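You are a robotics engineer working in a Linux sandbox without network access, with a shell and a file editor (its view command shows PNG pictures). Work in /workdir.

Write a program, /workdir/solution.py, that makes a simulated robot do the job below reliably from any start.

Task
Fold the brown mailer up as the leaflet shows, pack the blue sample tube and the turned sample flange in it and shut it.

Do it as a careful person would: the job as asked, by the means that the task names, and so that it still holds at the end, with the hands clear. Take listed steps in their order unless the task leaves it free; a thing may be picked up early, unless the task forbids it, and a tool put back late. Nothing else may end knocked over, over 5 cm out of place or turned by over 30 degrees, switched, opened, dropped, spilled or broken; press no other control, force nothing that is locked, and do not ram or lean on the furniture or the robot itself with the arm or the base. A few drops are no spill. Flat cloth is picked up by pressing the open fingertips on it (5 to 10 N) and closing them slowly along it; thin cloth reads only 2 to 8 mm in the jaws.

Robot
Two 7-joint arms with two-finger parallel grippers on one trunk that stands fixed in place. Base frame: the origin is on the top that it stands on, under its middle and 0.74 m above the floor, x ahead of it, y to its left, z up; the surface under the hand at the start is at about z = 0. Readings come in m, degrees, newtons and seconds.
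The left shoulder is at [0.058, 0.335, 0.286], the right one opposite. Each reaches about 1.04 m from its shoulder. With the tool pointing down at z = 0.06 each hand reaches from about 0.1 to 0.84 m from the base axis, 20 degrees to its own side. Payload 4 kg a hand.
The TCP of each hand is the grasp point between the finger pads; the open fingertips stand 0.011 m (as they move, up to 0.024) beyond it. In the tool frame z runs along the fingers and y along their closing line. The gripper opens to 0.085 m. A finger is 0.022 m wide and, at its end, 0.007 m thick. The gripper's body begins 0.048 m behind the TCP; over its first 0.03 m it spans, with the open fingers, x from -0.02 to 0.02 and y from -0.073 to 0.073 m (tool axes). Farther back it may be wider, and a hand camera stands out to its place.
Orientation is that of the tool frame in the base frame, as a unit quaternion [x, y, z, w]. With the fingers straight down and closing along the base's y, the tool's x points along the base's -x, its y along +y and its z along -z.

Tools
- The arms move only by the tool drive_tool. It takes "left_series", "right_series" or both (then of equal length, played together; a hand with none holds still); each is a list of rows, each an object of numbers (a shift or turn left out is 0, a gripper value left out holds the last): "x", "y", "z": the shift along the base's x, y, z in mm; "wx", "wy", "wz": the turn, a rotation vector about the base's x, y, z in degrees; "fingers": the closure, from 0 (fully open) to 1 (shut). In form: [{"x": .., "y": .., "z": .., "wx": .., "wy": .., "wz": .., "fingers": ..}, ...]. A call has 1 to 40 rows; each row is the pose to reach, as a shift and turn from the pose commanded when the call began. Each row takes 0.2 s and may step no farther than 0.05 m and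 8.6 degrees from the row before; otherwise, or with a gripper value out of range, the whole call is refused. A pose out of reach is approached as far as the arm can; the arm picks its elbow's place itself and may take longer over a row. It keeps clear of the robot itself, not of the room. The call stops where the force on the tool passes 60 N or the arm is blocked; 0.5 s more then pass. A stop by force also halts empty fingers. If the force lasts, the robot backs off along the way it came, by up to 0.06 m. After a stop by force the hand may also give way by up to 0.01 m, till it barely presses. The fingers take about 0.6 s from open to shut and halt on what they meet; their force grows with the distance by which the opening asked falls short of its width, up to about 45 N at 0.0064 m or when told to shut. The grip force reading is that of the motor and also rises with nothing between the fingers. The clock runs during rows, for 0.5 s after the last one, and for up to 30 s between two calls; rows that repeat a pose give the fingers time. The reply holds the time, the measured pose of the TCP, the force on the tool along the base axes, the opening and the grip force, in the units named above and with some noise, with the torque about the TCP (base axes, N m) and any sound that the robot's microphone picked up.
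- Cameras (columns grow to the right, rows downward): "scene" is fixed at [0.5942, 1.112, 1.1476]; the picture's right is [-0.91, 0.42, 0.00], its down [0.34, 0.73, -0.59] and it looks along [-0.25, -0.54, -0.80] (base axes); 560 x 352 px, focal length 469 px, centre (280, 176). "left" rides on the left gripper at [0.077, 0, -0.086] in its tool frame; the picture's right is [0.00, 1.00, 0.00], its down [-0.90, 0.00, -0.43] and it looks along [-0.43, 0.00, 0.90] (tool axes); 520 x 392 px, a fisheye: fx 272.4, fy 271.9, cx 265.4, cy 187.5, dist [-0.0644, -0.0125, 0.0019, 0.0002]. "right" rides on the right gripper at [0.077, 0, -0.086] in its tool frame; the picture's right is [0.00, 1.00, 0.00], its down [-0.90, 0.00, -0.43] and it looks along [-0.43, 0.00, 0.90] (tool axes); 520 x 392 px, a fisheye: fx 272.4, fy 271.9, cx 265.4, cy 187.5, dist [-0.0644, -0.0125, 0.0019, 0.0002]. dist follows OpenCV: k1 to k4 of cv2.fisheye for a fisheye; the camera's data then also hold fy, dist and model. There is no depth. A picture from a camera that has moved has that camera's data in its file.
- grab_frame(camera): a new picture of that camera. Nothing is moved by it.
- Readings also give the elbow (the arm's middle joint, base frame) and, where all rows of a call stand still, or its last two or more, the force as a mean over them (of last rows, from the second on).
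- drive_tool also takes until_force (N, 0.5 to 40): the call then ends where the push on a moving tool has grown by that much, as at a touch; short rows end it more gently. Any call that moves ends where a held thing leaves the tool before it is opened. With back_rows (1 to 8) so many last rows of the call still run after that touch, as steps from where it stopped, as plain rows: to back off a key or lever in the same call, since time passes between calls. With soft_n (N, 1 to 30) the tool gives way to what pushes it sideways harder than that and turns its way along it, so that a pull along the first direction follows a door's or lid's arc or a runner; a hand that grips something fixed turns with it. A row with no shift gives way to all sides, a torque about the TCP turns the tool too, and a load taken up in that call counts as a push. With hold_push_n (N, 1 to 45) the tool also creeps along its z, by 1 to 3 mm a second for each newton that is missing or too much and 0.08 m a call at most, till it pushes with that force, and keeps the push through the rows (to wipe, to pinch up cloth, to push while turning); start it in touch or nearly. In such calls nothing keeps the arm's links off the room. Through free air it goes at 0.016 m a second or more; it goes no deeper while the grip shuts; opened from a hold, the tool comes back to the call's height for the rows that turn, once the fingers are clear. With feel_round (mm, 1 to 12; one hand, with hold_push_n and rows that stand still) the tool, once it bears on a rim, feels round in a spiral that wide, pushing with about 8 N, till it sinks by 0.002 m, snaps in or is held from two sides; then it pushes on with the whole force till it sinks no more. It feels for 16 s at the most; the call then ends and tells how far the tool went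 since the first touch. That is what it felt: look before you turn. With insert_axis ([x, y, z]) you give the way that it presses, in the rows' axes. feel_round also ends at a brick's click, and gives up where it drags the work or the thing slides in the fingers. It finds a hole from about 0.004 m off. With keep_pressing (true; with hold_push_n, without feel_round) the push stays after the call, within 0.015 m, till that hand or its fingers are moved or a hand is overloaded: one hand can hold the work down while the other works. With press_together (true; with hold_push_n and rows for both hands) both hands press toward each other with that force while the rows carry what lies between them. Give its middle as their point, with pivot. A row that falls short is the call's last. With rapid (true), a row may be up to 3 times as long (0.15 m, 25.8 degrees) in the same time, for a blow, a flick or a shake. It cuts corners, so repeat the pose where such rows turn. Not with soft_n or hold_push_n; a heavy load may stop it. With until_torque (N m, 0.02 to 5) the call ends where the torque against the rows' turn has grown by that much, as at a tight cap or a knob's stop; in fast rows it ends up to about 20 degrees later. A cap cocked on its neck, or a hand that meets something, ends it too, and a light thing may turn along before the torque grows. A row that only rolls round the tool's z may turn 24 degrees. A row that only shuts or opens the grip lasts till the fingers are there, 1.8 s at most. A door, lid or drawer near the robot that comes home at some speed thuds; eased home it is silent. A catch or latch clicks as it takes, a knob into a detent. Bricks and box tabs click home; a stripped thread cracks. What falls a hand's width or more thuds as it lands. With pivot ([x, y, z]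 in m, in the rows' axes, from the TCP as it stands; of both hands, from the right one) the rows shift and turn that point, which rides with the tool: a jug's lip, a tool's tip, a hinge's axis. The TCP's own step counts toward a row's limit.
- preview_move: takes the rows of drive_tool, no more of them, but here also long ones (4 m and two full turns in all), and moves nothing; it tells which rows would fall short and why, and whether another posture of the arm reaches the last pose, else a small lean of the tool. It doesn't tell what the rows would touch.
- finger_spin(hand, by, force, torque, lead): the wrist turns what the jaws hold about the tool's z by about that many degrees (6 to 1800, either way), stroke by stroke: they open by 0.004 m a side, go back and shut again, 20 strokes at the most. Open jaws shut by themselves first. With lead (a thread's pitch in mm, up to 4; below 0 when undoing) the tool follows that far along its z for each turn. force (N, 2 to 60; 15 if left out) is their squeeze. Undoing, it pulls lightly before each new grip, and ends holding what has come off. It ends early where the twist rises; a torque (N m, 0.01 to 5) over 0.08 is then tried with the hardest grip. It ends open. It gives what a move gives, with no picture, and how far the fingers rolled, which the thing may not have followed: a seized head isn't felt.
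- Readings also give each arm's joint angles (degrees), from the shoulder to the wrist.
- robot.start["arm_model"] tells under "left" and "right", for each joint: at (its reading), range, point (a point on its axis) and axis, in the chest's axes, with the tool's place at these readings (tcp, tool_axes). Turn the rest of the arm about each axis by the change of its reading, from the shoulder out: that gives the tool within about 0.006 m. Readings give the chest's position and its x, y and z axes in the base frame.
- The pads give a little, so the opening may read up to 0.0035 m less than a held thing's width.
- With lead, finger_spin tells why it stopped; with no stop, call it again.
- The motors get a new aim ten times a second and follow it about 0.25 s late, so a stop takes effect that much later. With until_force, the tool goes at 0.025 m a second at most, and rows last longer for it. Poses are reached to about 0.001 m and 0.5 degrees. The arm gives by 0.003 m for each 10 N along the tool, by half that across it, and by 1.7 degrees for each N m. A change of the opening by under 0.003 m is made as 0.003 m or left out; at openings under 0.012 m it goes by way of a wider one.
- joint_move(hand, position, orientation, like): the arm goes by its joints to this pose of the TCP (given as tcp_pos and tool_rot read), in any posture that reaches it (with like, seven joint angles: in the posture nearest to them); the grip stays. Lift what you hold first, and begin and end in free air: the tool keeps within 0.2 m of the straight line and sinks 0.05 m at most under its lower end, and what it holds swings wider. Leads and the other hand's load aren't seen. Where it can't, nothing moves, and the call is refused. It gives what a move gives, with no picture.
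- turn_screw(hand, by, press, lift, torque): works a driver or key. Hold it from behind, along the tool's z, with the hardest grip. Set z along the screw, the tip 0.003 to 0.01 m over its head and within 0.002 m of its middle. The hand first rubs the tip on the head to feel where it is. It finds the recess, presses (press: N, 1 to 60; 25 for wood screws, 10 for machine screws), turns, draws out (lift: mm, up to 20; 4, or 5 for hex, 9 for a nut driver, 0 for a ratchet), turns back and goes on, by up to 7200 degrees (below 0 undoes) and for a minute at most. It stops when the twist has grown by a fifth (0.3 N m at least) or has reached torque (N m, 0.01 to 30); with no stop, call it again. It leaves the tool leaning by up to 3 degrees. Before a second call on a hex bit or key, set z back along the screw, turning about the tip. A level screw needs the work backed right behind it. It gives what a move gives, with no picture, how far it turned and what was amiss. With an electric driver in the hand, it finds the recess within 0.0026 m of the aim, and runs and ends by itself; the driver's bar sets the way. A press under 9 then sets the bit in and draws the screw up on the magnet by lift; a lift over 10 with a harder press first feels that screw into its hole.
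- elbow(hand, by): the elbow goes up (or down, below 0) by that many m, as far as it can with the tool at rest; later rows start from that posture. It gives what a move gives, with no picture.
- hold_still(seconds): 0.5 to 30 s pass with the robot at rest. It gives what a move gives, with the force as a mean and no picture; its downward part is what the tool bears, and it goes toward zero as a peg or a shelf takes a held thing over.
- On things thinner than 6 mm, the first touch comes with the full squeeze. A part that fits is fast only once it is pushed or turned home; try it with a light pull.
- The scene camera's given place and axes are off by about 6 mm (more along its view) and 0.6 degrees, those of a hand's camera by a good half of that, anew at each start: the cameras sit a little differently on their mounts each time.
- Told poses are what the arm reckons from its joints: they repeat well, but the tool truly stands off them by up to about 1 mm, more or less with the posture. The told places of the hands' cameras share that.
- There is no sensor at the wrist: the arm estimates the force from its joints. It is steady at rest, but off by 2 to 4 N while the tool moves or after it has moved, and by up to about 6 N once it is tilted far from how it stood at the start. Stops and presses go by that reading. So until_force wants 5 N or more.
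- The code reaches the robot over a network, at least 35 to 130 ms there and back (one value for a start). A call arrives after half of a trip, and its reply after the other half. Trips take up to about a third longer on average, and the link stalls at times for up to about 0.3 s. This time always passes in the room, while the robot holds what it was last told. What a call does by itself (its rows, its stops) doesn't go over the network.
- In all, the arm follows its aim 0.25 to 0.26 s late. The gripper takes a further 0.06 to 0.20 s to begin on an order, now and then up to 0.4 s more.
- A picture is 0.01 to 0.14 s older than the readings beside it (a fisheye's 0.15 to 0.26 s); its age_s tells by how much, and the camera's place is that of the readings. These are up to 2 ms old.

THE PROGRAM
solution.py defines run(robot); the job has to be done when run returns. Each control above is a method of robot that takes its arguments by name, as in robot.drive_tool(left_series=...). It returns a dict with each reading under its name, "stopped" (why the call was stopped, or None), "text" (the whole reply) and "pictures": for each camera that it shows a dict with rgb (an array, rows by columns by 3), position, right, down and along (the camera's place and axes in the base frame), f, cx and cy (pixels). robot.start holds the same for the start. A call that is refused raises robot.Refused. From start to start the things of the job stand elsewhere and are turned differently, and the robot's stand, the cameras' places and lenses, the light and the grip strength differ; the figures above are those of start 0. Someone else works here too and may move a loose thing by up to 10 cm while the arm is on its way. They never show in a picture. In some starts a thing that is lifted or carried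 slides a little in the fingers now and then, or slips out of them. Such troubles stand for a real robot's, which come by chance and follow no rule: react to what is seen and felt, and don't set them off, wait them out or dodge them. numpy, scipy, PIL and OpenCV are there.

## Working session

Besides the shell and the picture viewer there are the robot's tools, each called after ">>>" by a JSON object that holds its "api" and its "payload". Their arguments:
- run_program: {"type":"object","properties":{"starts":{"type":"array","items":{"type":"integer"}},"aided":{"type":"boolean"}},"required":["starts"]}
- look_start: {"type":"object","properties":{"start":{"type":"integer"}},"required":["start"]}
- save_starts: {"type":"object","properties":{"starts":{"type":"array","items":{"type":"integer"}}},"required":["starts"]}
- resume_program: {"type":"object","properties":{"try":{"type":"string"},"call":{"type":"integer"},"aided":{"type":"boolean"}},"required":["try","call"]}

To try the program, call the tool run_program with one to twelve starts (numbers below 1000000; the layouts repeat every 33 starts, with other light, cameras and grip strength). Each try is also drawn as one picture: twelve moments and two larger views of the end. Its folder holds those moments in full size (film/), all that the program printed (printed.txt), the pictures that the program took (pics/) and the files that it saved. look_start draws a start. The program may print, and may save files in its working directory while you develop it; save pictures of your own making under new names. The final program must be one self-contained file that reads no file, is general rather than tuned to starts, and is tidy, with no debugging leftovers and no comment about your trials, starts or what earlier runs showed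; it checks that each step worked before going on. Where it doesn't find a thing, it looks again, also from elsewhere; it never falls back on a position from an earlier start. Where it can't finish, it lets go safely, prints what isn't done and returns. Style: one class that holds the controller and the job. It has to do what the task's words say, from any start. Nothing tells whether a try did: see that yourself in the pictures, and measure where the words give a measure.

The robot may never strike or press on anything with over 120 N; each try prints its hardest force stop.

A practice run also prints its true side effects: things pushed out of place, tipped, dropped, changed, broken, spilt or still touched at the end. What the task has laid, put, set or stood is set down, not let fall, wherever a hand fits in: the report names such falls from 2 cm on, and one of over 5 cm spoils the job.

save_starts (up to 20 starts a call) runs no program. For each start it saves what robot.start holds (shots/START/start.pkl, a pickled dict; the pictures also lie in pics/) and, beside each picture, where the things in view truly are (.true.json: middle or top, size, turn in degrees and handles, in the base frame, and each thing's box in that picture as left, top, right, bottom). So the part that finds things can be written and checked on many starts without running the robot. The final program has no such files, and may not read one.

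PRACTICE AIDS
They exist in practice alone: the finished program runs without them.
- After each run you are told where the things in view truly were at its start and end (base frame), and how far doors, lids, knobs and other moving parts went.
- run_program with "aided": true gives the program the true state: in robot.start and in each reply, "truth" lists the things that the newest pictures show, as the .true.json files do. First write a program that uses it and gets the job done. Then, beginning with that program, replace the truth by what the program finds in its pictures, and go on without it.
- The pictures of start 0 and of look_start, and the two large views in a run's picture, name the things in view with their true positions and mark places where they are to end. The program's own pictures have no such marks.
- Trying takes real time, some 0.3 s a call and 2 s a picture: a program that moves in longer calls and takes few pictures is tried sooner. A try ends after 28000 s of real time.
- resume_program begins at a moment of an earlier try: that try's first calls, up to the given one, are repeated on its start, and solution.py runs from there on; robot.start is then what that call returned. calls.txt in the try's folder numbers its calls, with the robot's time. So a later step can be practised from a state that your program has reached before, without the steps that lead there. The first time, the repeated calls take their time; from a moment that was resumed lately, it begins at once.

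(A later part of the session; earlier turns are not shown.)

```bash
cd /workdir && cat src/c_fold.py src/d_do.py
```

```text
    # ---- The folds

    @staticmethod
    def against(point, normal, rot, length=0.0):
        """Where the shut fingertips stand when they just touch a plane through a point from the normal's side."""
        depth = 11 * abs(normal @ rot[:, 0]) + 8 * abs(normal @ rot[:, 1]) + length * max(normal @ rot[:, 2], 0)
        return point + normal * depth

    @staticmethod
    def beside(point, outward, rot):
        """Where the shut fingertips stand when their end touches a point from a side."""
        return point + rot[:, :2] @ ([11, 8] * np.clip(4 * np.asarray(outward) @ rot[:, :2], -1, 1))

    def over_bend(self, sign, x, rot):
        """Keys that push the front (-1) or back (+1) wall over by its outer face, and let it come back."""
        keys = []
        for angle, then in ((90, None), (115, None), (135, None), (158 + 2 * sign, "dwell"), (110, None)):
            cos, sin = heading(angle)
            along, normal = np.array([0, sign * cos, sin]), np.array([0, sign * sin, -cos])
            touch = np.array([x, sign * 59, CARD / 2]) + 48 * along + CARD / 2 * normal
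            keys.append(Key(self.beside(touch, (0, sign, 0), rot), rot, 0, 10, then))
        return keys

    def rub(self, outward, camera, give, way):
        """Keys that set the shut fingertips down outside an edge and then lead their inner side along
        a way of (point, lean, pace)."""
        outward = np.array([*outward, 0.0])
        rots = [attitude(camera, lean * outward[:2]) for _, lean, _ in way]
        keys = [Key(self.beside(np.array(point, float), outward, rot), rot, 0, pace)
                for (point, _, pace), rot in zip(way, rots)]
        down = keys[0]._replace(tip=keys[0].tip + 20 * outward, pace=10, then="touch")
        return [withdrawn(down, 30), down, keys[0]._replace(then="feel", give=give * outward)] + keys[1:]

    def raise_flap(self, x, crease, edge, camera, angle):
        """Keys that get a fingertip under a flap that reaches from one y to another and stands at an angle."""
        sign, length = np.sign(edge), abs(edge - crease)
        if angle > 20:
            rot = attitude(camera, (0, 15 * sign))
            return [Key((x, edge + sign * y, z), rot, 0, 10) for y, z in ((35, 70), (22, 8), (-20, 12))]
        return self.rub((0, sign), camera, 10, [
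            ((x, crease + sign * (length * heading(angle)[0] - press), length * heading(angle)[1]), lean, 4) for
            angle, lean, press in ((0, 0, 10), (10, 0, 10), (20, 0, 10), (30, 4, 9), (40, 10, 8), (48, 15, 6))])

    def front_fold(self, shape):
        """Rub the front wall's edge up with a fingertip, then bend the wall past upright till it sets."""
        strokes = []
        for camera in ((0, -1), (1, 0), (-1, 0), (0, 1)):
            for x in (30, -30):
                keys = self.raise_flap(x, -59, -121.5, camera, shape["front"])
                rot = keys[-1].rot
                strokes.append(keys + self.over_bend(-1, x, rot) + [Key((x, -100, 50), rot), Key((x, -110, 90), rot)])
        return Fold("front wall", strokes, [shape] + [{**shape, "front": a} for a in (50, 90, 120, 145)]
                    + [{**shape, "front": 88, "front ear+": -20, "front ear-": -20}],
                    self.holds([(0, 15), (-25, 15), (25, 15), (0, 35)], 44), 36, {"front": 68}, (0, -8))

    def handle_fold(self, shape):
        """Lift the tuck flap a little, as a handle for the back wall, while the other hand holds the lid down."""
        strokes = []
        for camera in ((0, 1), (1, 0), (-1, 0), (0, -1)):
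            keys = self.raise_flap(0, 236.4, 292.5, camera, shape["tuck"])
            rot = keys[-1].rot
            touch = self.on_card({"tuck": 64}, "tuck", 0, 280)[0]
            keys.append(Key(self.beside(touch, (0, 1, 0), rot), rot, 0, 4, "dwell"))
            strokes.append(keys + [Key((0, 305, 36), rot, 0, 10), Key((0, 315, 70), rot)])
        holds = [hold._replace(tip=np.add(hold.tip, (0, 176, 0))) for hold in self.holds([(0, -10), (0, 10)], 44)]
        return Fold("handle", strokes, [shape] + [{**shape, "tuck": angle} for angle in (64, 32)], holds, 36,
                    {"tuck": 16}, (0, 8))

    def back_fold(self, shape):
        """Pinch the tuck flap and pull lid and back wall up by it, taut, so that the wall's crease is
        the one that gives. Then bend the wall past upright from behind till it sets."""
        strokes, slope = [], shape["back"] + shape["lid"] + shape["tuck"]
        hinge = np.array([0, 59, CARD / 2])
        root = self.on_card(shape, "tuck", 0, 236.4)[0]
        start = np.degrees(np.arctan2(*(root - hinge)[:0:-1]))
        for camera in (1, -1):
            rot = attitude((camera, 0), (0, np.clip(90 - slope, -10, 28)))
            grip = Key(root - 32 * rot[:, 2], rot, 30, 8, "grip")
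            wide = grip._replace(tip=grip.tip - camera * np.clip(50 - slope, 0, 24) / 2 * rot[:, 1], gap=76, then=None)
            keys = [withdrawn(wide, 50), wide, grip]
            for angle, pull, lean in ((10, -1, 28), (20, -1, 28), (30, 0, 28), (45, 0, 28), (60, 0, 28), (75, -1, 28),
                                      (92, -1, 22), (110, -2, 14)):
                rot = attitude((camera, 0), (0, lean))
                if angle > min(start, 100):
                    keys.append(Key(hinge + (177.4 + pull) * np.r_[0, heading(angle)] - 32 * rot[:, 2], rot, 0, 10))
            keys[-1] = keys[-1]._replace(then="dwell")
            keys.append(keys[-1]._replace(gap=40, then=None))
            keys.append(withdrawn(keys[-1], 45))
            rot = attitude((0, 1), (0, 30))
            keys += [Key((0, y, z), rot, 0, pace) for y, z, pace in (
                (175, 252, 25), (265, 195, 25), (265, 110, 25), (205, 25, 20), (140, 20, 12), (100, 31, 10), (86, 40, 10))]
            strokes.append(keys + self.over_bend(1, 0, rot) + [Key((0, 110, 50), rot), Key((0, 170, 60), rot)])
        return Fold("back wall", strokes, [shape] + [
            {**shape, "back": back, "lid": lid, "tuck": tuck, "back ear+": ear, "back ear-": ear}
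            for back, lid, tuck, ear in ((0, 0, 60, 0), (45, 0, 17, 0), (105, 0, -30, -10), (82, -23, 5, -18))],
                    [Key((x, -25, CARD), attitude((0, -1), (lean, -18)), 44) for lean in (0, 20, -20) for x in (0, 35, -35)],
                    28, {"back": 68})

    def ear_fold(self, shape, side, sign):
        """Swing an ear of the front (-1) or back (+1) wall round, past square, till it sets."""
        wall = "back" if sign > 0 else "front"
        name = f"{wall} ear{'+' if side > 0 else '-'}"
        cos, sin = heading(shape[wall] if sign > 0 else 88)
        along, inward = np.array([0, sign * cos, sin]), np.array([0, -sign * sin, cos])
        outward = np.array([side, 0.0, 0.0])
        root = np.array([side * 100, sign * 59, CARD / 2])

        def key(angle, radius=40, off=0.0, pace=8):
            late = np.clip((angle - 20) / 70, 0, 1)
            rot = attitude((side, 0), (side * (34 - 20 * late), -10) if sign > 0 else (side * 10, 12 * late - 12))
            cos, sin = heading(angle)
            normal = sin * outward - cos * inward
            touch = (root + (20 + 8 * late) * along + radius * (cos * outward + sin * inward)
                     + (CARD / 2 + off) * normal)
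            return Key(self.against(touch, normal, rot, 22), rot, 0, pace)

        start = min(shape[name], 0) - 10
        keys = [key(start, 85, 12, 20), key(start, 51, 15, 20)]
        keys.insert(0, keys[0]._replace(tip=keys[0].tip + 50 * UP))
        keys += [key(10, 52), key(35, 49), key(60, 44), key(90), key(120), key(146)._replace(then="dwell"),
                 key(110), key(66, 42)]
        keys.append(keys[-1]._replace(tip=keys[-1].tip + 60 * UP + 15 * outward, pace=20))
        return Fold(name, [keys], [{**shape, name: a} for a in (shape[name], 90, 140, 80)],
                    self.holds([(-side * 35, -5), (-side * 55, -5)], 45) if sign > 0 else
                    self.wall_grips((-side * 30, -side * 55)), 10 + 10 * sign, {name: 62})

    @staticmethod
    def straddle(side, inner, outer, pace=4, then=None):
        """The key that puts the ends of the two pads at two places (x, z) across a side wall."""
        (x, z), (across, rise) = np.add(inner, outer) / 2, np.subtract(outer, inner)
        lean = np.degrees(np.arctan2(-rise, across))
        return Key((side * x, -2, z), attitude((0, -1), (side * lean, 0)), np.hypot(across, rise), pace, then)

    def side_fold(self, shape, side, holds):
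        """Rub a side wall's edge up, pinch it and raise the wall till it sets."""
        mark = "+" if side > 0 else "-"

        def bent(outer, top, inner):
            return {**shape, "outer" + mark: outer, "top" + mark: top, "inner" + mark: inner}

        def pinch(stage, gap=0, then=None):
            touch, normal = self.on_card(stage, "inner" + mark, side * 205, -2)
            lean = np.degrees(np.arctan2(-normal[2], side * normal[0]))
            return Key(touch - CARD / 2 * normal, attitude((0, -1), (side * lean, 0)), gap, 10, then)

        height = self.on_card(shape, "inner" + mark, side * 233, -2)[0][2]
        keys = self.rub((side, 0), (0, -1), 5, [((side * x, -2, z), lean, pace) for x, z, lean, pace in (
            (230, 0, 0, 4), (229, 12, 0, 5), (224, 30, 4, 6), (213, 46, 10, 6), (203, 52, 10, 6), (225, 75, 20, 15))])
        grip = pinch(bent(0, 10, 42) if height < 45 else shape, 58, "grip")
        keys = keys * int(height < 18) + ([grip._replace(tip=grip.tip + [side * 32, 0, rise], pace=20, then=None)
                                        for rise in (45, 0)] if height < 45 else [withdrawn(grip, 50)])
        keys += [grip] + [pinch(bent(20, 10, 32)), pinch(bent(45, 10, 24))] * int(height < 70)
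        keys += [pinch(bent(80, 7, 10), 0, "dwell"), pinch(bent(60, 10, 20)), pinch(bent(50, 10, 20), 30)]
        keys.append(withdrawn(keys[-1], 45))
        return Fold("side wall" + mark, [keys], [shape] + [bent(*angles) for angles in (
            (45, 10, 24), (90, 20, 20), (45, 12, 14))], holds, 26, {"outer" + mark: 30}, (4 * side, 0))

    def lock_fold(self, shape, side, holds=None):
        """Press the strip on top of a side wall flat till it sets, roll the inner wall over the ears,
        pinch its foot to the outer wall and press its tabs home."""
        mark = "+" if side > 0 else "-"
        keys = []
        for x, z, lean, pace, then in (
                (235, 125, 25, 25, None), (230, 32, 30, 25, None), (176, 30, 30, 15, None), (150, 40, 28, 8, None),
                (128, 52, 22, 8, None), (111, 60, 14, 6, None), (104, 74, 8, 3, None), (96, 72, 4, 3, None),
                (84, 70, 0, 3, None), (82, 62, 0, 3, None), (84, 58, 0, 3, "press"), (88, 74, 0, 4, None),
                (120, 92, 10, 10, None), (175, 100, 20, 15, None)):
            rot = attitude((0, -1), (side * lean, 0))
            keys.append(Key(self.beside(np.array([side * x, -2, z]), (side, 0, 0), rot), rot, 0, pace, then))
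        keys += [self.straddle(side, *key) for key in (
            ((175, 135), (222, 112), 20), ((170, 84), (217, 60), 20), ((115, 86), (162, 58), 10), ((87, 82), (136, 54), 8),
            ((68, 74), (118, 46), 6), ((60, 62), (109, 42), 5), ((63, 50), (108, 38)), ((68, 38), (108, 32)),
            ((73, 24), (108, 22)), ((79, 16), (107, 16)), ((87, 18), (106, 18), 3),
            ((96.5, 22), (103.5, 22), 2), ((96.5, 3), (103.5, 3), 2),
            *(((100 - half, z), (100 + half, z), 2, "again") for squeeze in (2, 0)
              for half, z in ((7.5, 9), (7.5, 22), (squeeze, 22), (squeeze, 3))),
            ((60, 12), (140, 12), 20), ((60, 90), (140, 90), 20), ((100, 85), (100, 85), 20),
            ((100, 70), (100, 70), 8), ((100, 56), (100, 56), 3, "press"), ((100, 70), (100, 70), 5),
            ((100, 120), (100, 120), 25))]
        shapes = [shape, *({**shape, "outer" + mark: outer, "top" + mark: top, "inner" + mark: inner}
                           for outer, top, inner in ((90, 20, 20), (90, 75, 20), (50, 40, 55))), {**shape, **LOCKED[side]}]
        return Fold("inner wall" + mark, [keys], shapes, holds or self.ear_grips(shape, -side), 0,
                    {"outer" + mark: 82}, tabs=2)

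    @staticmethod
    def ear_grips(shape, side):
        """Ways to pinch a back ear, tip the back wall till the ear meets the floor and ease it back to just
        short of upright, where neither wall nor ears are in the way of the side wall's top."""
        def key(back, lean, camera, gap):
            cos, sin = heading(back)
            return Key(np.array([side * 102, 59 + 22 * cos - 20 * sin, 22 * sin + 20 * cos + CARD / 2]),
                       attitude((0, camera), (0, lean + 82 - back)), gap, 15, "grip")
        return [key(shape["back"], lean, camera, 40)._replace(
            give=[key(back, lean, camera, 0)._replace(pace=3, then="bear") for back in (96, 90.5)])
            for camera in (-1, 1) for lean in (0, -12, 12, -25)]

    @staticmethod
    def wall_grips(places, press=5):
        """Ways to pinch the standing front wall, upright ones first, and press it down by some mm."""
        grips = [Key((x, -60, 34), attitude((camera, 0), (lean, -2)), 44, 15, "grip")
                 for lean in (0, 15, -15, 28, -28) for x in places for camera in (1, -1)]
        return [key._replace(give=[Key(key.tip - press * UP, key.rot, 0, 4)]) if press else key for key in grips]

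    @staticmethod
    def on_card(shape, name, x, y):
        """Where a point on the underside of the flat blank is in a shape, and the normal there."""
        rot, shift = panel_frames(shape)[name]
        return rot @ [x, y, 0] + shift, -rot[:, 2]

    def wing_fold(self, shape, side):
        """Swing a wing of the lid round from behind, past square, while the other hand pinches the lid."""
        name = "wing" + ("+" if side > 0 else "-")
        keys = []
        for angle, lean, off, pace, then in (
                (0, (34, 24), 16, 15, None), (0, (34, 24), 0, 8, None), (25, (34, 18), 0, 8, None),
                (55, (34, 12), 0, 8, None), (85, (30, 6), 0, 8, None), (115, (26, 0), 0, 8, None),
                (148, (22, 0), 0, 8, "dwell"), (115, (26, 0), 0, 10, None), (75, (30, 6), 12, 12, None)):
            rot = attitude((side, 0), (side * lean[0], lean[1]))
            touch, normal = self.on_card({**shape, name: angle}, name, side * 130, 185)
            keys.append(Key(self.beside(touch + off * normal, normal, rot), rot, 0, pace, then))
        keys = [withdrawn(keys[0], 60)] + keys + [withdrawn(keys[-1], 60)]
        grips = []
        for x in (0, -30):
            touch, normal = self.on_card(shape, "lid", side * x, 226)
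            grips += [Key(touch - CARD / 2 * normal, attitude((camera, 0), (lean, self.slope(normal))), 70, 15, "grip")
                      for lean in (0, -side * 12) for camera in (-side, side)]
        return Fold(name, [keys], [{**shape, name: angle} for angle in (0, 60, 148, 86)], grips, 0, {name: 72})

    @staticmethod
    def slope(normal):
        """How far a panel with some normal leans back."""
        return -np.degrees(np.arctan2(normal[2], normal[1]))

    def tuck_fold(self, shape):
        """Pinch the tuck flap and bend it forward while the lid goes back, till both creases set."""
        strokes = []
        shapes = [{**shape, "lid": lid, "tuck": tuck} for lid, tuck in (
            (shape["lid"], shape["tuck"]), (-36, 40), (-48, 62), (-58, 84), (-66, 104), (-52, 80), (-38, 58))]
        for x, camera in ((0, 1), (0, -1), (45, 1), (-45, -1)):
            keys = []
            for stage, then in zip(shapes, ("grip", None, None, None, "dwell", None, None)):
                touch, normal = self.on_card(stage, "tuck", x, 266)
                rot = attitude((camera, 0), (0, self.slope(normal)))
                keys.append(Key(touch - CARD / 2 * normal, rot, 60 * (then == "grip"), 10, then))
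            keys.append(keys[-1]._replace(gap=40, pace=15))
            strokes.append([withdrawn(keys[0], 60)] + keys + [withdrawn(keys[-1], 60)])
        return Fold("tuck flap", strokes, shapes, self.wall_grips((65, -65)), 0, {"tuck": 42})

    def lid_fold(self, shape):
        """Swing the lid over with one finger, turn the tuck flap in with the other and press the lid home."""
        strokes = []
        way = ((shape["lid"], 32, 12), (shape["lid"], 32, 0), (-15, 32, 0), (5, 32, 0), (25, 28, 0), (42, 18, 0), (55, 6, 0))
        for camera in (1, -1):
            def key(rear, front, pace=8, then=None):
                """The key that puts the ends of the two pads at two places."""
                _, across, drop = rear - front
                return Key((rear + front) / 2, attitude((camera, 0), (0, -np.degrees(np.arctan2(drop, across)))),
                           np.hypot(across, drop), pace, then)

            def on_lid(lid, off=0):
                touch, normal = self.on_card({**shape, "lid": lid}, "lid", 0, 208)
                return touch + off * normal

            def ahead(rear, lean, gap):
                return rear + gap * np.array([0, -heading(lean)[0], heading(lean)[1]])

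            keys = [key(on_lid(lid, off), ahead(on_lid(lid, off), lean, 82), 10) for lid, lean, off in way]
            keys += [key(on_lid(lid), self.on_card({**shape, "lid": lid, "tuck": tuck}, "tuck", 0, 236.4 + radius)[0], 5)
                     for lid, tuck, radius in ((56, 62, 36), (56, 88, 34), (57, 112, 32), (63, 112, 31), (70, 107, 28))]
            keys += [key(on_lid(lid), ahead(on_lid(lid), lean, gap), pace, then) for lid, lean, gap, pace, then in (
                (72, -15, 62, 8, None), (82, -5, 62, 5, None), (94, -5, 62, 3, "dwell"), (80, -5, 62, 3, None))]
            strokes.append([withdrawn(keys[0], 70)] + keys + [withdrawn(keys[-1], 70)])
        holds = [Key((side * 103, -8, 66 - 11 * heading(lean)[1]), attitude((side * camera, 0), (side * lean, 0)), 50)
                 for lean in (20, 30) for camera in (1, -1) for side in (1, -1)]
        shapes = [{**shape, "lid": lid, "tuck": tuck} for lid, tuck in ((shape["lid"], 58), (0, 58), (30, 58), (56, 58))]
        return Fold("lid", strokes, shapes + [FOLDED], holds, 20, {"lid": 84, "tuck": 80})

    @staticmethod
    def holds(places, gap):
        """Ways to press both fingertips on the mailer's floor, upright ones first."""
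        return [Key((x, y, CARD), attitude(heading(camera), lean * heading(camera)), gap)
                for lean in (0, 15, -15, 28, -28) for x, y in places for camera in range(0, 360, 30)
                if abs(y) + (gap / 2 + 7) * abs(heading(camera)[0]) + 11 * abs(heading(camera)[1]) < 52]
    # ---- Doing a fold

    def approach(self, hand, keys, poses=None, pose=None):
        """Bring a hand to the first of some keys, with the other hand out of the way of them all."""
        poses = self.pose[None] if poses is None else poses
        arms = [self.reach(hand, *tool_pose(poses, key), key.gap)[2:] for key in keys]
        swept = np.vstack([balls for balls, _ in arms]).reshape(-1, 3), np.tile(arms[0][1], len(keys) * len(poses))
        if self.holder is None and ball_gap(*swept, *self.present_balls(OTHER[hand])) < 0.04:
            self.park(OTHER[hand], swept)
        self.travel(hand, *tool_pose(self.pose if pose is None else pose, keys[0]), keys[0].gap)
        self.straighten(hand)

    def take_hold(self, hand, key, *force):
        """Press the fingertips on the card or, for a key that says so, pinch it between them."""
        if key.then == "grip":
            self.approach(hand, [withdrawn(key, 65), key])
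            self.glance(hand)
            if not self.move(hand, *tool_pose(self.pose, key), until_force=GUARD):
                raise Failed(f"the {hand} hand lands on something")
            self.stroke(hand, [key, *(key.give or ())])
        else:
            self.approach(hand, [raised(key, 70), key])
            self.glance(hand)
            self.bear_on(hand, key, *force)
        self.holder = hand

    def bear_on(self, hand, key, force, brace=(0, 0)):
        """Lower a hand onto the card till it presses with about a force, and with some more sideways."""
        touch = tool_pose(self.pose, raised(key, 0))[0]
        self.move(hand, touch + 0.008 * UP)
        wanted = self.force(hand) + spin(self.pose[2]) @ [-brace[0], -brace[1], force]
        shift, depth, pressed = np.zeros(3), force * 0.00025, 0.0
        for _ in range(5):
            if not self.move(hand, touch + shift - depth * UP, pace=0.005) or self.measured(hand)[0][2] < touch[2] - 0.008:
                raise Failed(f"the {hand} hand finds nothing to press on")
            missing = wanted - self.force(hand)
            pressed = force - missing[2]
            deeper = np.clip(depth * force / max(pressed, 1.0), depth / 2, min(depth + 0.008, 0.02)) - depth
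            if abs(deeper) < 0.001 + 0.08 * depth and np.linalg.norm(missing[:2]) < 3:
                break
            shift, depth = shift - 0.0005 * missing * [1, 1, 0], depth + deeper
        if pressed < 0.5 * force:
            raise Failed(f"the {hand} hand does not press")

    def let_go(self, key):
        hand, self.holder = self.holder, None
        if key.then == "grip":
            key = (key.give or [key])[-1]._replace(gap=key.gap, pace=15, then=None)
            self.stroke(hand, [key, withdrawn(key, 65)])
        else:
            self.stroke(hand, [raised(key, 10)._replace(pace=10), raised(key, 80)._replace(pace=40)])

    def stroke(self, hand, keys):
        """Lead a hand through keys. After a touch, heights count from the table as it was felt.

        A key may be wanted only till the tabs have clicked, or bear down as hard as the pinch can hold.
        """
        lift = 0.0
        for key in keys:
            if key.then == "again" and self.clicks > 1:
                continue
            if key.then == "bear":
                key = withdrawn(key, -0.2 * self.reading[hand + "_finger_force"])._replace(pace=key.pace)
            position, rot = tool_pose(self.pose, key)
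            if not self.move(hand, position + (lift - 0.002 * (key.then == "touch")) * UP, rot, key.gap, key.pace / 1000):
                raise Failed(f"the {hand} hand was stopped in a fold")
            if key.then == "touch":
                lift = self.measured(hand)[0][2] - position[2] - 0.0003
            elif key.then == "feel":
                self.feel_edge(hand, key, lift)
            elif key.then in ("press", "dwell"):
                for _ in range(3):
                    if key.then == "press" and self.force(hand)[2] < 18:
                        self.move(hand, self.aim[hand][0] - 0.003 * UP)
                self.call("hold_still", seconds=7)
            elif key.then == "grip":
                self.move(hand, tool_pose(self.pose, key._replace(gap=0))[0], gap=0, pace=0.005)
                if not 0.7 < self.opening(hand) < 13:
                    raise Failed(f"the card is not between the fingers of the {hand} hand")

    def feel_edge(self, hand, key, lift):
        """Correct the mailer's pose till the arm gives as much as a key against an edge asks for."""
        outward = spin(self.pose[2]) @ unit(key.give)
        for _ in range(5):
            missing = np.linalg.norm(key.give) / 1000 - (self.measured(hand)[0] - self.aim[hand][0]) @ outward
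            if -0.0012 < missing < 0.0002 * np.linalg.norm(key.give):
                return
            self.pose = self.pose - missing * outward
            self.move(hand, tool_pose(self.pose, key)[0] + lift * UP, pace=0.004)
        raise Failed(f"the {hand} hand does not find the edge of the card")

    def perform(self, fold, worker, keys, hold):
        self.take_hold(OTHER[worker], hold, fold.force, fold.brace)
        self.approach(worker, keys)
        self.glance(worker)
        self.other_shapes = fold.shapes[1:]
        self.stroke(worker, keys[1:])
        locked = self.clicks >= fold.tabs
        self.shape, self.other_shapes = fold.shapes[-1 if locked else -2], [] if fold.tabs and locked else fold.shapes
        self.let_go(hold)

    def attempt(self, action, *arguments):
        """Do something that may be tried again; if it fails, let go and draw the hands clear."""
        try:
            action(*arguments)
            return True
        except Failed as trouble:
            print(f"Trouble: {trouble}.")
            self.back_off()
            return False

    def back_off(self):
        """Open what the fingers pinch and draw the hands back out of the work, the holding one last."""
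        hands, self.holder = sorted(HANDS, key=lambda hand: hand == self.holder), None
        for hand in hands:
            position, rot = self.aim[hand] = self.measured(hand)
            if position[2] < 0.26:
                if self.opening(hand) - self.gap[hand] > (4 if self.gap[hand] else 0.7):
                    self.move(hand, gap=min(self.opening(hand) + 25, OPEN))
                self.move(hand, position - np.clip(0.17 - position[2], 0.06, 0.12) * rot[:, 2], pace=0.015)
```

```bash
cd /workdir && cat src/e_plan.py
```

```text
    # ---- Where to do a fold

    def usable_holds(self, fold):
        """For each stroke of a fold: the holds that keep clear of it and of the card, with their slack.

        A hand that has to press hard does so best upright.
        """
        if id(fold) not in self.hold_lists:
            cloud = np.vstack([card_points(shape, 8) for shape in fold.shapes] + [UP[None]])
            card = cKDTree(cloud[cloud[:, 2] > 0.012])
            radii = hand_balls(0)[1]
            holders = np.array([key_balls(raised(hold, 0))[0] for hold in fold.holds])
            room = np.min([card.query(holders + height * UP)[0] - radii for height in (0, 0.03, 0.07)], 0) + 0.008
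            room = room[:, 9 * (fold.holds[0].tip[2] > 2 * CARD):].min(-1)
            room = np.minimum(room, [0.02 - 0.0009 * fold.force * np.hypot(*hold.rot[:2, 2]) for hold in fold.holds])
            lists = []
            for keys in fold.strokes:
                gaps = np.min([ball_gap(key_balls(key)[0], radii, holders, radii) for key in keys], 0) - 0.008
                lists.append([(hold, clear + 0.01) for hold, clear in zip(fold.holds, np.minimum(room, gaps)) if clear > 0.002])
            self.hold_lists[id(fold)] = (fold, lists)
        return self.hold_lists[id(fold)][1]

    def card_slack(self, poses, shapes):
        """Clearance of the mailer in some shapes, at many poses. Flat card passes under the trunk."""
        cloud = np.vstack([card_points(shape, 30, filled=False) for shape in shapes])
        cloud = cloud[np.unique(np.round(cloud / 0.025), axis=0, return_index=True)[1]]
        floor = np.array([[x, y, 0] for x in (-0.1, 0.1) for y in (-0.06, 0.06)])
        slack = self.table_margin(placed(poses, floor)).min(-1) - 0.01
        for part in np.array_split(np.flatnonzero(slack > -0.03), 1 + len(poses) // 3000):
            points = placed(poses[part], cloud)
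            slack[part] = np.minimum(slack[part], self.room_distance(points).min(-1))
            if (cloud[:, 2] > 0.004).any():
                slack[part] = np.minimum(slack[part], self.trunk_distance(points[:, cloud[:, 2] > 0.004]).min(-1))
        return slack

    @staticmethod
    def footprint(shapes, keys=()):
        """A search tree of the places, in the mailer's frame, where card or fingers come near the table."""
        cloud = np.vstack([card_points(shape, 15) for shape in shapes] + [key_balls(key)[0] for key in keys])
        return cKDTree(cloud[cloud[:, 2] < 0.045, :2])

    def item_slack(self, poses, footprint, items=None):
        """Clearance of a footprint from the things to pack, at many poses of the mailer."""
        slack = np.ones(len(poses))
        for name, pose in (self.items if items is None else items).items():
            half, radius = ITEM_SIZES[name]
            for point in placed(pose, np.outer([-half, 0, half], [1, 0, 0])):
                offset = np.einsum("ni,nij->nj", point - poses * [1, 1, 0], spin(poses[:, 2]))
                slack = np.minimum(slack, footprint.query(offset[:, :2])[0] - radius - 0.01)
        return slack

    def fold_slack(self, fold, poses, enough=0.03):
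        """For each pose of the mailer: the best slack for a fold and the (hand, keys, hold) that give it."""
        base = self.card_slack(poses, fold.shapes)
        best, choice = np.zeros(len(poses)), np.full(len(poses), None)
        for keys, holds in zip(fold.strokes, self.usable_holds(fold)):
            for worker in HANDS:
                live = np.flatnonzero(np.minimum(base, enough) > best + 0.002)
                slack, roll, trail = base[live], None, []
                for index, key in enumerate(keys):
                    if not len(live):
                        break
                    position, rot = tool_pose(poses[live], key)
                    angles, room, balls, radii = self.reach(worker, position, rot, key.gap)
                    if key.then == "touch":
                        room = np.minimum(room, self.table_margin(position) - 0.015)
                    if roll is not None:
                        room[np.abs(angles[:, 5] - roll) > np.pi] = -1
                    if index % 3 == 1 or key.then:
                        trail.append(balls[:, 8:].astype(np.float32))
                    keep = np.minimum(slack, room) > best[live]
                    live, slack, roll = live[keep], np.minimum(slack, room)[keep], angles[keep, 5]
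                    trail = [part[keep] for part in trail]
                for hold, clear in holds:
                    todo = np.flatnonzero(np.minimum(np.minimum(slack, clear), enough) > best[live] + 0.002)
                    if not len(todo):
                        continue
                    room = np.minimum(slack[todo], clear)
                    for key in (withdrawn(hold, 65) if hold.then == "grip" else raised(hold, 70), hold):
                        position, rot = tool_pose(poses[live[todo]], key)
                        _, more, balls, radii = self.reach(OTHER[worker], position, rot, key.gap)
                        stretch = np.linalg.norm((position - self.shoulder[OTHER[worker]])[:, :2], axis=1)
                        more = np.minimum(more, 0.3 * (0.98 - 0.005 * fold.force - stretch))  # a long arm is soft
                        keep = np.minimum(room, more) > best[live[todo]]
                        todo, room, balls = todo[keep], np.minimum(room, more)[keep], balls[keep].astype(np.float32)
                    radii[-LIMB_BALLS:] += 0.012
                    for part in trail:
                        room = np.minimum(room, ball_gap(part[todo], radii[8:], balls[:, 8:], radii[8:]) - 0.008)
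                    for index, value in zip(live[todo], room):
                        if value > best[index]:
                            best[index], choice[index] = value, (worker, keys, hold)
        return best, choice

    def handle_slack(self, hand, key, poses):
        return np.minimum(*(self.reach(hand, *tool_pose(poses, k), k.gap)[1] for k in (key, withdrawn(key, 65))))

    def cell(self, poses):
        """Indices of the grid poses nearest to some poses."""
        where = np.round(local(self.table, poses * [1, 1, 0])[..., :2] / GRID_STEP).astype(int)
        turn_index = np.round(poses[..., 2] / (2 * np.pi) * GRID[2]).astype(int)
        return np.ravel_multi_index((where[..., 0] + GRID[0] // 2, where[..., 1] + GRID[1] // 2, turn_index),
                                    GRID, mode=("clip", "clip", "wrap"))

    def chart(self, folds):
        """For a grid of mailer poses, find how much slack each fold has and where the mailer can be led."""
        cells = np.indices(GRID).reshape(3, -1).T
        self.grid = placed(self.table, (cells - np.array(GRID) // 2) * [GRID_STEP, GRID_STEP, 0])
        self.grid[:, 2] = cells[:, 2] * 2 * np.pi / GRID[2]
        edges = []
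        for step in ((1, 0, 0), (0, 1, 0), (1, 1, 0), (1, -1, 0), (0, 0, 1)):
            target = np.ravel_multi_index((cells + step).T, GRID, mode=("clip", "clip", "wrap"))
            edges.append((np.arange(len(cells)), target, np.full(len(cells), 0.5 * np.linalg.norm(step))))
        self.edges = [np.concatenate(part) for part in zip(*edges)]
        held = np.zeros(len(self.grid), bool)
        near = self.card_slack(self.grid, [FOLDED]) > 0
        for key in self.wall_grips((40, -40), 0)[::3]:
            for hand in HANDS:
                todo = np.flatnonzero(near & ~held)
                held[todo] = self.handle_slack(hand, key, self.grid[todo]) > 0.005
        near &= np.max([np.linalg.norm(self.grid[:, :2] - shoulder[:2], axis=1)
                        for shoulder in self.shoulder.values()], axis=0) < 0.95
        self.stages, self.push_ways = [], self.pushes()
        for fold in folds:
            slack, free = np.zeros(len(self.grid)), np.zeros(len(self.grid))
            slack[near] = self.fold_slack(fold, self.grid[near])[0]
            movable = held if self.stages else np.ones(len(self.grid), bool)
            free[movable] = self.card_slack(self.grid[movable], fold.shapes[:1])
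            self.stages.append(Stage(slack, free, self.footprint(fold.shapes, fold.strokes[0]),
                                     self.footprint(fold.shapes[:1])))

    @staticmethod
    def risk(slack):
        """The cost, in seconds, of working with little slack."""
        return np.where(slack > 0.003, 80 * np.clip(1 - slack / 0.028, 0, 1) ** 2, np.inf)

    def plan(self, first):
        """For each fold from the first on: the cost of the rest if it is done at a grid pose, the cost if
        the mailer may be moved before, and the next grid pose on that way."""
        count, rest, policies = len(self.grid), 0.0, []
        for stage in self.stages[:first - 1 if first else None:-1]:
            here = rest + self.risk(stage.slack)
            live = np.flatnonzero(np.isfinite(here))
            here[live] += np.where(self.item_slack(self.grid[live], stage.busy) < 0.02, self.item_cost, 0)
            toll = np.where(stage.free > 0.008, np.where(stage.free > 0.025, 1.0, 4.0), np.inf)
            toll += 15 * (stage is self.stages[0])  # the flat blank has no handle and can only be pushed
            live = np.flatnonzero(np.isfinite(toll))
            toll[live] += np.where(self.item_slack(self.grid[live], stage.covered) < 0.012, self.item_cost / 10, 0)
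            start, end, weight = self.edges
            weight = np.r_[weight * (toll[start] + toll[end]) / 2, here + 1]
            start, end = np.r_[start, np.full(count, count)], np.r_[end, np.arange(count)]
            usable = np.isfinite(weight) & (start != end)
            graph = sparse.csr_matrix((weight[usable], (start[usable], end[usable])), (count + 1, count + 1))
            moved, onward = dijkstra(graph, False, count, return_predecessors=True)
            policies.insert(0, Policy(here, moved[:count] + REGRIP, onward[:count]))
            rest = np.minimum(here, moved[:count] + REGRIP)
        return policies

    def lead_way(self, stage, policy, shape, start):
        """Mailer poses, close together, that lead from a pose to where a fold is best done."""
        nearby = np.unique(self.cell(start + np.mgrid[-2:3, -2:3, -2:3].reshape(3, -1).T * [0.025, 0.025, 0.15]))
        offsets = self.grid[nearby] - start
        offsets[:, 2] = 0.25 * wrap(offsets[:, 2])
        cost = policy.moved[nearby] + 150 * np.linalg.norm(offsets, axis=1)
        if not np.isfinite(cost.min()):
            raise Failed("there is no way to lead the mailer to where the next fold can be done")
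        cells = [nearby[cost.argmin()]]
        while policy.onward[cells[-1]] < len(self.grid):
            cells.append(policy.onward[cells[-1]])
        corners = np.vstack([start, self.grid[cells]])

        def slack(poses):
            return np.minimum(self.card_slack(poses, [shape]), self.item_slack(poses, stage.covered))

        room, way, index = slack(corners), [start[None]], 0
        while index < len(corners) - 1:
            for goal in range(len(corners) - 1, index, -1):
                poses = between(way[-1][-1], corners[goal])
                if goal == index + 1 or (np.isfinite(policy.moved[self.cell(poses[3:])]).all() and
                                         slack(poses).min() >= min(room[index:goal + 1].min(), 0.02) - 0.002):
                    break
            way.append(poses[1:])
            index = goal
        return np.vstack(way)

    # ---- Moving the mailer

    def lead(self, way):
        """Slide the mailer along a way by its front wall, changing grips where needed."""
        while len(way) > 1:
            options = []
            for order, key in enumerate(self.wall_grips((40, -40), 0)):
                for hand in HANDS:
                    roll = self.joints(hand, *tool_pose(way, key))[0][:, 5]
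                    slack = self.handle_slack(hand, key, way)
                    good = np.cumprod((slack > 0) & (np.abs(np.diff(roll, prepend=roll[0])) < 1)).sum()
                    if good > 1:
                        options.append((good + 100 * min(slack[:good].min(), 0.02) - 0.02 * order, good, hand, key))
            if not options:
                raise Failed("no hand can lead the mailer on")
            _, good, hand, key = max(options, key=lambda option: option[0])
            self.approach(hand, [withdrawn(key, 65), key], way[:good])
            self.take_hold(hand, key)
            goals = tool_pose(way[np.r_[2:good:2, good - 1]], key._replace(gap=0))
            if not self.drive({hand: [(position, rot, 0, 0.03) for position, rot in zip(*goals)]}):
                raise Failed("the mailer is stuck")
            self.pose, way = way[good - 1], way[good - 1:]
            self.let_go(key)

    @staticmethod
    def pushes():
        """Ways to move the flat blank, as (keys, direction, steps of the blank, steps of the hand).

        Pushed square at an edge, it slides in the way that costs the least friction work. Rubbed on
        top, it follows the fingertips half way, since they grip it no better than the table does.
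        """
        edges = [((x, -121.5), 90, 76, (-20, 0, 20) if x == 0 else (0,)) for x in (-50, 0, 50)]
        edges.append(((0, 293), -90, 76, (-20, 0, 20)))
        for side in (1, -1):
            inward = 90 + 90 * side
            edges += [((side * 235, 0), inward, 52, (-15, 15)), ((side * 145, 190), inward, 22, (0,)),
                      ((side * 154.5, -84), inward, 20, (0,)), ((side * 204, -54), 90 + 2.3 * side, 40, (0,)),
                      ((side * 204, 54), -90 - 2.3 * side, 40, (0,)), ((side * 154.5, 84), inward, 20, (0,)),
                      ((side * 86.5, 258), inward, 8, (0,)), ((side * 122, 218.8), -90 - 19.6 * side, 22, (0,)),
                      ((side * 142, -110.2), 90 + 29.8 * side, 8, (0,))]
        support, pushes = card_points({}, 15)[:, :2], []
        for point, inward, gap, offsets in edges:
            normal, along = heading(inward), heading(inward + 90)
            keys = [Key((*(point - 11 * normal), 0), attitude(camera * normal), gap) for camera in (1, -1)]
            for offset in offsets:
                contact = (point + offset * along) / 1000
                swing = (support - contact) @ [[0, 1], [-1, 0]]
                drift, rate = optimize.fmin(
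                    lambda twist: np.linalg.norm(normal + twist[0] * along + twist[1] * swing, axis=1).sum(),
                    (0.1, 0.5), disp=False)
                step = 0.02 * np.r_[normal + drift * along - rate * contact @ [[0, 1], [-1, 0]], rate]
                step[:2] = spin(step[2] / 2)[:2, :2] @ step[:2]
                steps = [np.zeros(3)]
                for _ in range(11):
                    steps.append(composed(steps[-1], step))
                pushes.append((keys, normal, np.array(steps), np.array(steps)))
        for middle, length in (((0, 0), 6), ((0, 190), 6), ((150, 0), 4), ((-150, 0), 4)):
            for direction in range(0, 360, 45):
                steps = np.outer(0.018 * np.arange(length), [*heading(direction), 0])
                keys = [Key((*(middle - 500 * steps[-1, :2]), CARD), attitude(heading(camera), lean * heading(camera)))
                        for lean in (0, 20) for camera in range(0, 360, 90)]
                pushes.append((keys, None, steps, 2 * steps))
        return pushes

    def possible_pushes(self, starts):
        """Every push that a hand can make from some poses, as (start's index, cost, whether a thing to
        pack is in its way, push)."""
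        found = {}
        for number, (keys, inward, steps, hand_steps) in enumerate(self.push_ways):
            ways, tracks = composed(starts[:, None], steps), composed(starts[:, None], hand_steps)
            card = self.card_slack(ways.reshape(-1, 3), [{}]).reshape(len(starts), -1)
            items = self.item_slack(ways.reshape(-1, 3), self.stages[0].covered).reshape(len(starts), -1)
            for key, hand in ((key, hand) for key in keys for hand in HANDS):
                position, rot = tool_pose(tracks, key)
                if self.joints(hand, position[:, 0], rot[:, 0])[1].max() < 0.015:
                    continue
                angles, slack, balls, radii = self.reach(hand, position, rot, key.gap)
                slack = np.minimum(slack, self.table_margin(position) - 0.04)
                slack[:, 0] -= 0.012
                good = ((slack > 0.003) & (card >= np.minimum(card[:, :1] - 0.001, 0.025))
                        & (np.abs(angles[..., 5] - angles[:, :1, 5]) < 2.5))
                blocked = np.maximum.accumulate((items < np.minimum(items[:, :1] - 0.001, 0.025))
                                                | ((self.item_distance(balls) - radii).min(-1) < 0.025), axis=1)
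                cost = REGRIP + np.arange(len(steps)) + 300 * np.maximum(0.025 - np.minimum.accumulate(slack, axis=1), 0)
                for row, step in np.argwhere(np.cumprod(good, axis=1)[:, 1:]) + [0, 1]:
                    if cost[row, step] < found.get((number, row, step), (0, np.inf))[1]:
                        found[number, row, step] = (row, cost[row, step], blocked[row, step], Push(
                            hand, key, inward, ways[row, :step + 1], tracks[row, :step + 1]))
        return list(found.values())

    def push_plan(self, fold, policy):
        """A good series of pushes toward a pose for the first fold that leaves room for error."""
        waiting, seen, best = [(0.0, 0.0, False, self.pose, [])], set(), (np.inf, [])
        for rounds in range(30):
            beam = []
            waiting.sort(key=lambda state: -state[0])
            while waiting and len(beam) < 24:
                state = waiting.pop()
                place = tuple(np.round(state[3] / [0.025, 0.025, 0.15]))
                if place not in seen and state[0] + 0.4 * state[1] + 10 < best[0]:
                    seen.add(place)
                    beam.append(state)
            if not beam or (best[1] and rounds > len(best[1]) + 1):
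                break
            moves = self.possible_pushes(np.array([state[3] for state in beam]))
            states = [(beam[row][1] + cost + self.item_cost * (blocked and not beam[row][2]), blocked or beam[row][2],
                       push.way[-1], beam[row][4] + [push]) for row, cost, blocked, push in moves]
            if not states:
                continue
            costs, ends = np.array([state[0] for state in states]), np.array([state[2] for state in states])
            error = np.array([0.014 + 0.0012 * len(move[3].way) for move in moves])[:, None, None]
            around = self.cell(ends[:, None] + np.r_[np.zeros((1, 3)), np.eye(3), -np.eye(3)] * error * [1, 1, 4])
            moved = policy.moved[around[:, 0]]
            done = costs + np.minimum(policy.here[around], moved[:, None] + 120).mean(1)
            tried = np.argsort(done)[:40]
            done = done[tried] + self.risk(self.fold_slack(fold, ends[tried])[0]) / 2
            if done.min() < best[0]:
                best = (done.min(), states[tried[done.argmin()]][3])
            waiting += [(0.6 * state[0] + rest, *state) for state, rest in zip(states, moved) if np.isfinite(rest)]
        return best[1]

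    def push(self, hand, key, inward, way, track):
        """Move the flat blank along a way, with the fingertips on the table at its edge or on top of it."""
        start = key if inward is None else key._replace(tip=key.tip - np.r_[14 * inward, 0])
        self.approach(hand, [raised(start, 50), key], track)
        self.glance(hand)
        if inward is None:
            self.bear_on(hand, key, 14)
        else:
            self.stroke(hand, [start._replace(pace=10, then="touch")])
        height = self.aim[hand][0][2] + 0.0005 * (inward is not None)
        goals = [(np.r_[position[:2], height], rot, key.gap, 0.02) for position, rot in zip(*tool_pose(track, key))]
        if not self.drive({hand: goals}):
            raise Failed("the blank is stuck")
        self.pose = track[-1]
        self.stroke(hand, [raised(start, 3), raised(start, 60)._replace(pace=40)])
        self.pose = way[-1]

    def sweeps(self, index, policies, pose):
        """Where the mailer will probably be if a fold is done at a pose, as (poses, footprint) for all that follows."""
        swept = [(pose[None], self.stages[index].busy)]
        for stage, policy in zip(self.stages[index + 1:], policies[1:]):
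            cells = [self.cell(pose)]
            if policy.moved[cells[0]] < policy.here[cells[0]]:
                while policy.onward[cells[-1]] < len(self.grid):
                    cells.append(policy.onward[cells[-1]])
                swept.append((self.grid[cells], stage.covered))
                pose = self.grid[cells[-1]]
            swept.append((pose[None], stage.busy))
        return swept

    def after_failures(self, poses, slack):
        """The slack at some poses, cut down near those at which the present fold has failed twice."""
        for pose in self.shunned[1:]:
            near = (np.linalg.norm(poses[:, :2] - pose[:2], axis=1) < 0.05) & (np.abs(wrap(poses[:, 2] - pose[2])) < 0.25)
            slack = np.where(near, np.minimum(slack, 0.0035), slack)
        return slack

    def ready(self, fold, stage, policies, patience):
        """The (hand, keys, hold) for a fold if the mailer is best left where it is for it."""
        slack, (choice,) = self.fold_slack(fold, self.pose[None])
        slack, = self.after_failures(self.pose[None], slack)
        cell = self.cell(self.pose)
        rest = min(policies[1].here[cell], policies[1].moved[cell], 1e4) if policies[1:] else 0.0
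        if self.item_slack(self.pose[None], stage.busy)[0] < 0.008:
            rest += self.item_cost
        return choice if self.risk(slack) + rest < policies[0].moved[cell] + patience else None

    def bring(self, index, fold):
        """Move the mailer till a fold can be done; returns the working hand, its keys and the hold."""
        stage, flat, pushes, self.item_cost = self.stages[index], index == 0, [], ITEM_COST
        if not flat:
            live = stage.slack > 0
            stage.slack[live] = np.maximum(self.fold_slack(fold, self.grid[live])[0], 1e-6)
        stage.slack[:] = self.after_failures(self.grid, stage.slack)
        for attempt in range(28):
            policies = self.plan(index)
            choice = self.ready(fold, stage, policies, (8 if flat else 20) * attempt + 30 * flat)
            if choice:
                swept = [(self.pose[None], stage.busy)]
            elif flat:
                pushes = self.push_plan(fold, policies[0])
                if not pushes:
                    break
                swept = [(push.way, self.footprint([{}], [push.key])) for push in pushes]
            else:
                swept = [(self.lead_way(stage, policies[0], fold.shapes[0], self.pose), stage.covered)]
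            blocking = [name for name in self.items if self.blocks(name, *swept[0])]
            if blocking:
                if not self.attempt(self.put_aside, blocking[0], swept + self.sweeps(index, policies, swept[-1][0][-1])):
                    self.item_cost *= 2
            elif choice:
                return choice
            else:
                self.attempt(*((self.push, *pushes[0]) if flat else (self.lead, swept[0][0])))
                self.locate()
        raise Failed(f"the mailer cannot be brought to where its {fold.name} can be folded")

    def blocks(self, name, poses, footprint):
        """Whether a thing to pack lies in the way of a footprint that goes through some poses."""
        slack = self.item_slack(poses, footprint, {name: self.items[name]})
        return slack.min() < 0.008 and (len(slack) == 1 or slack.min() < slack[0] - 0.001)
```

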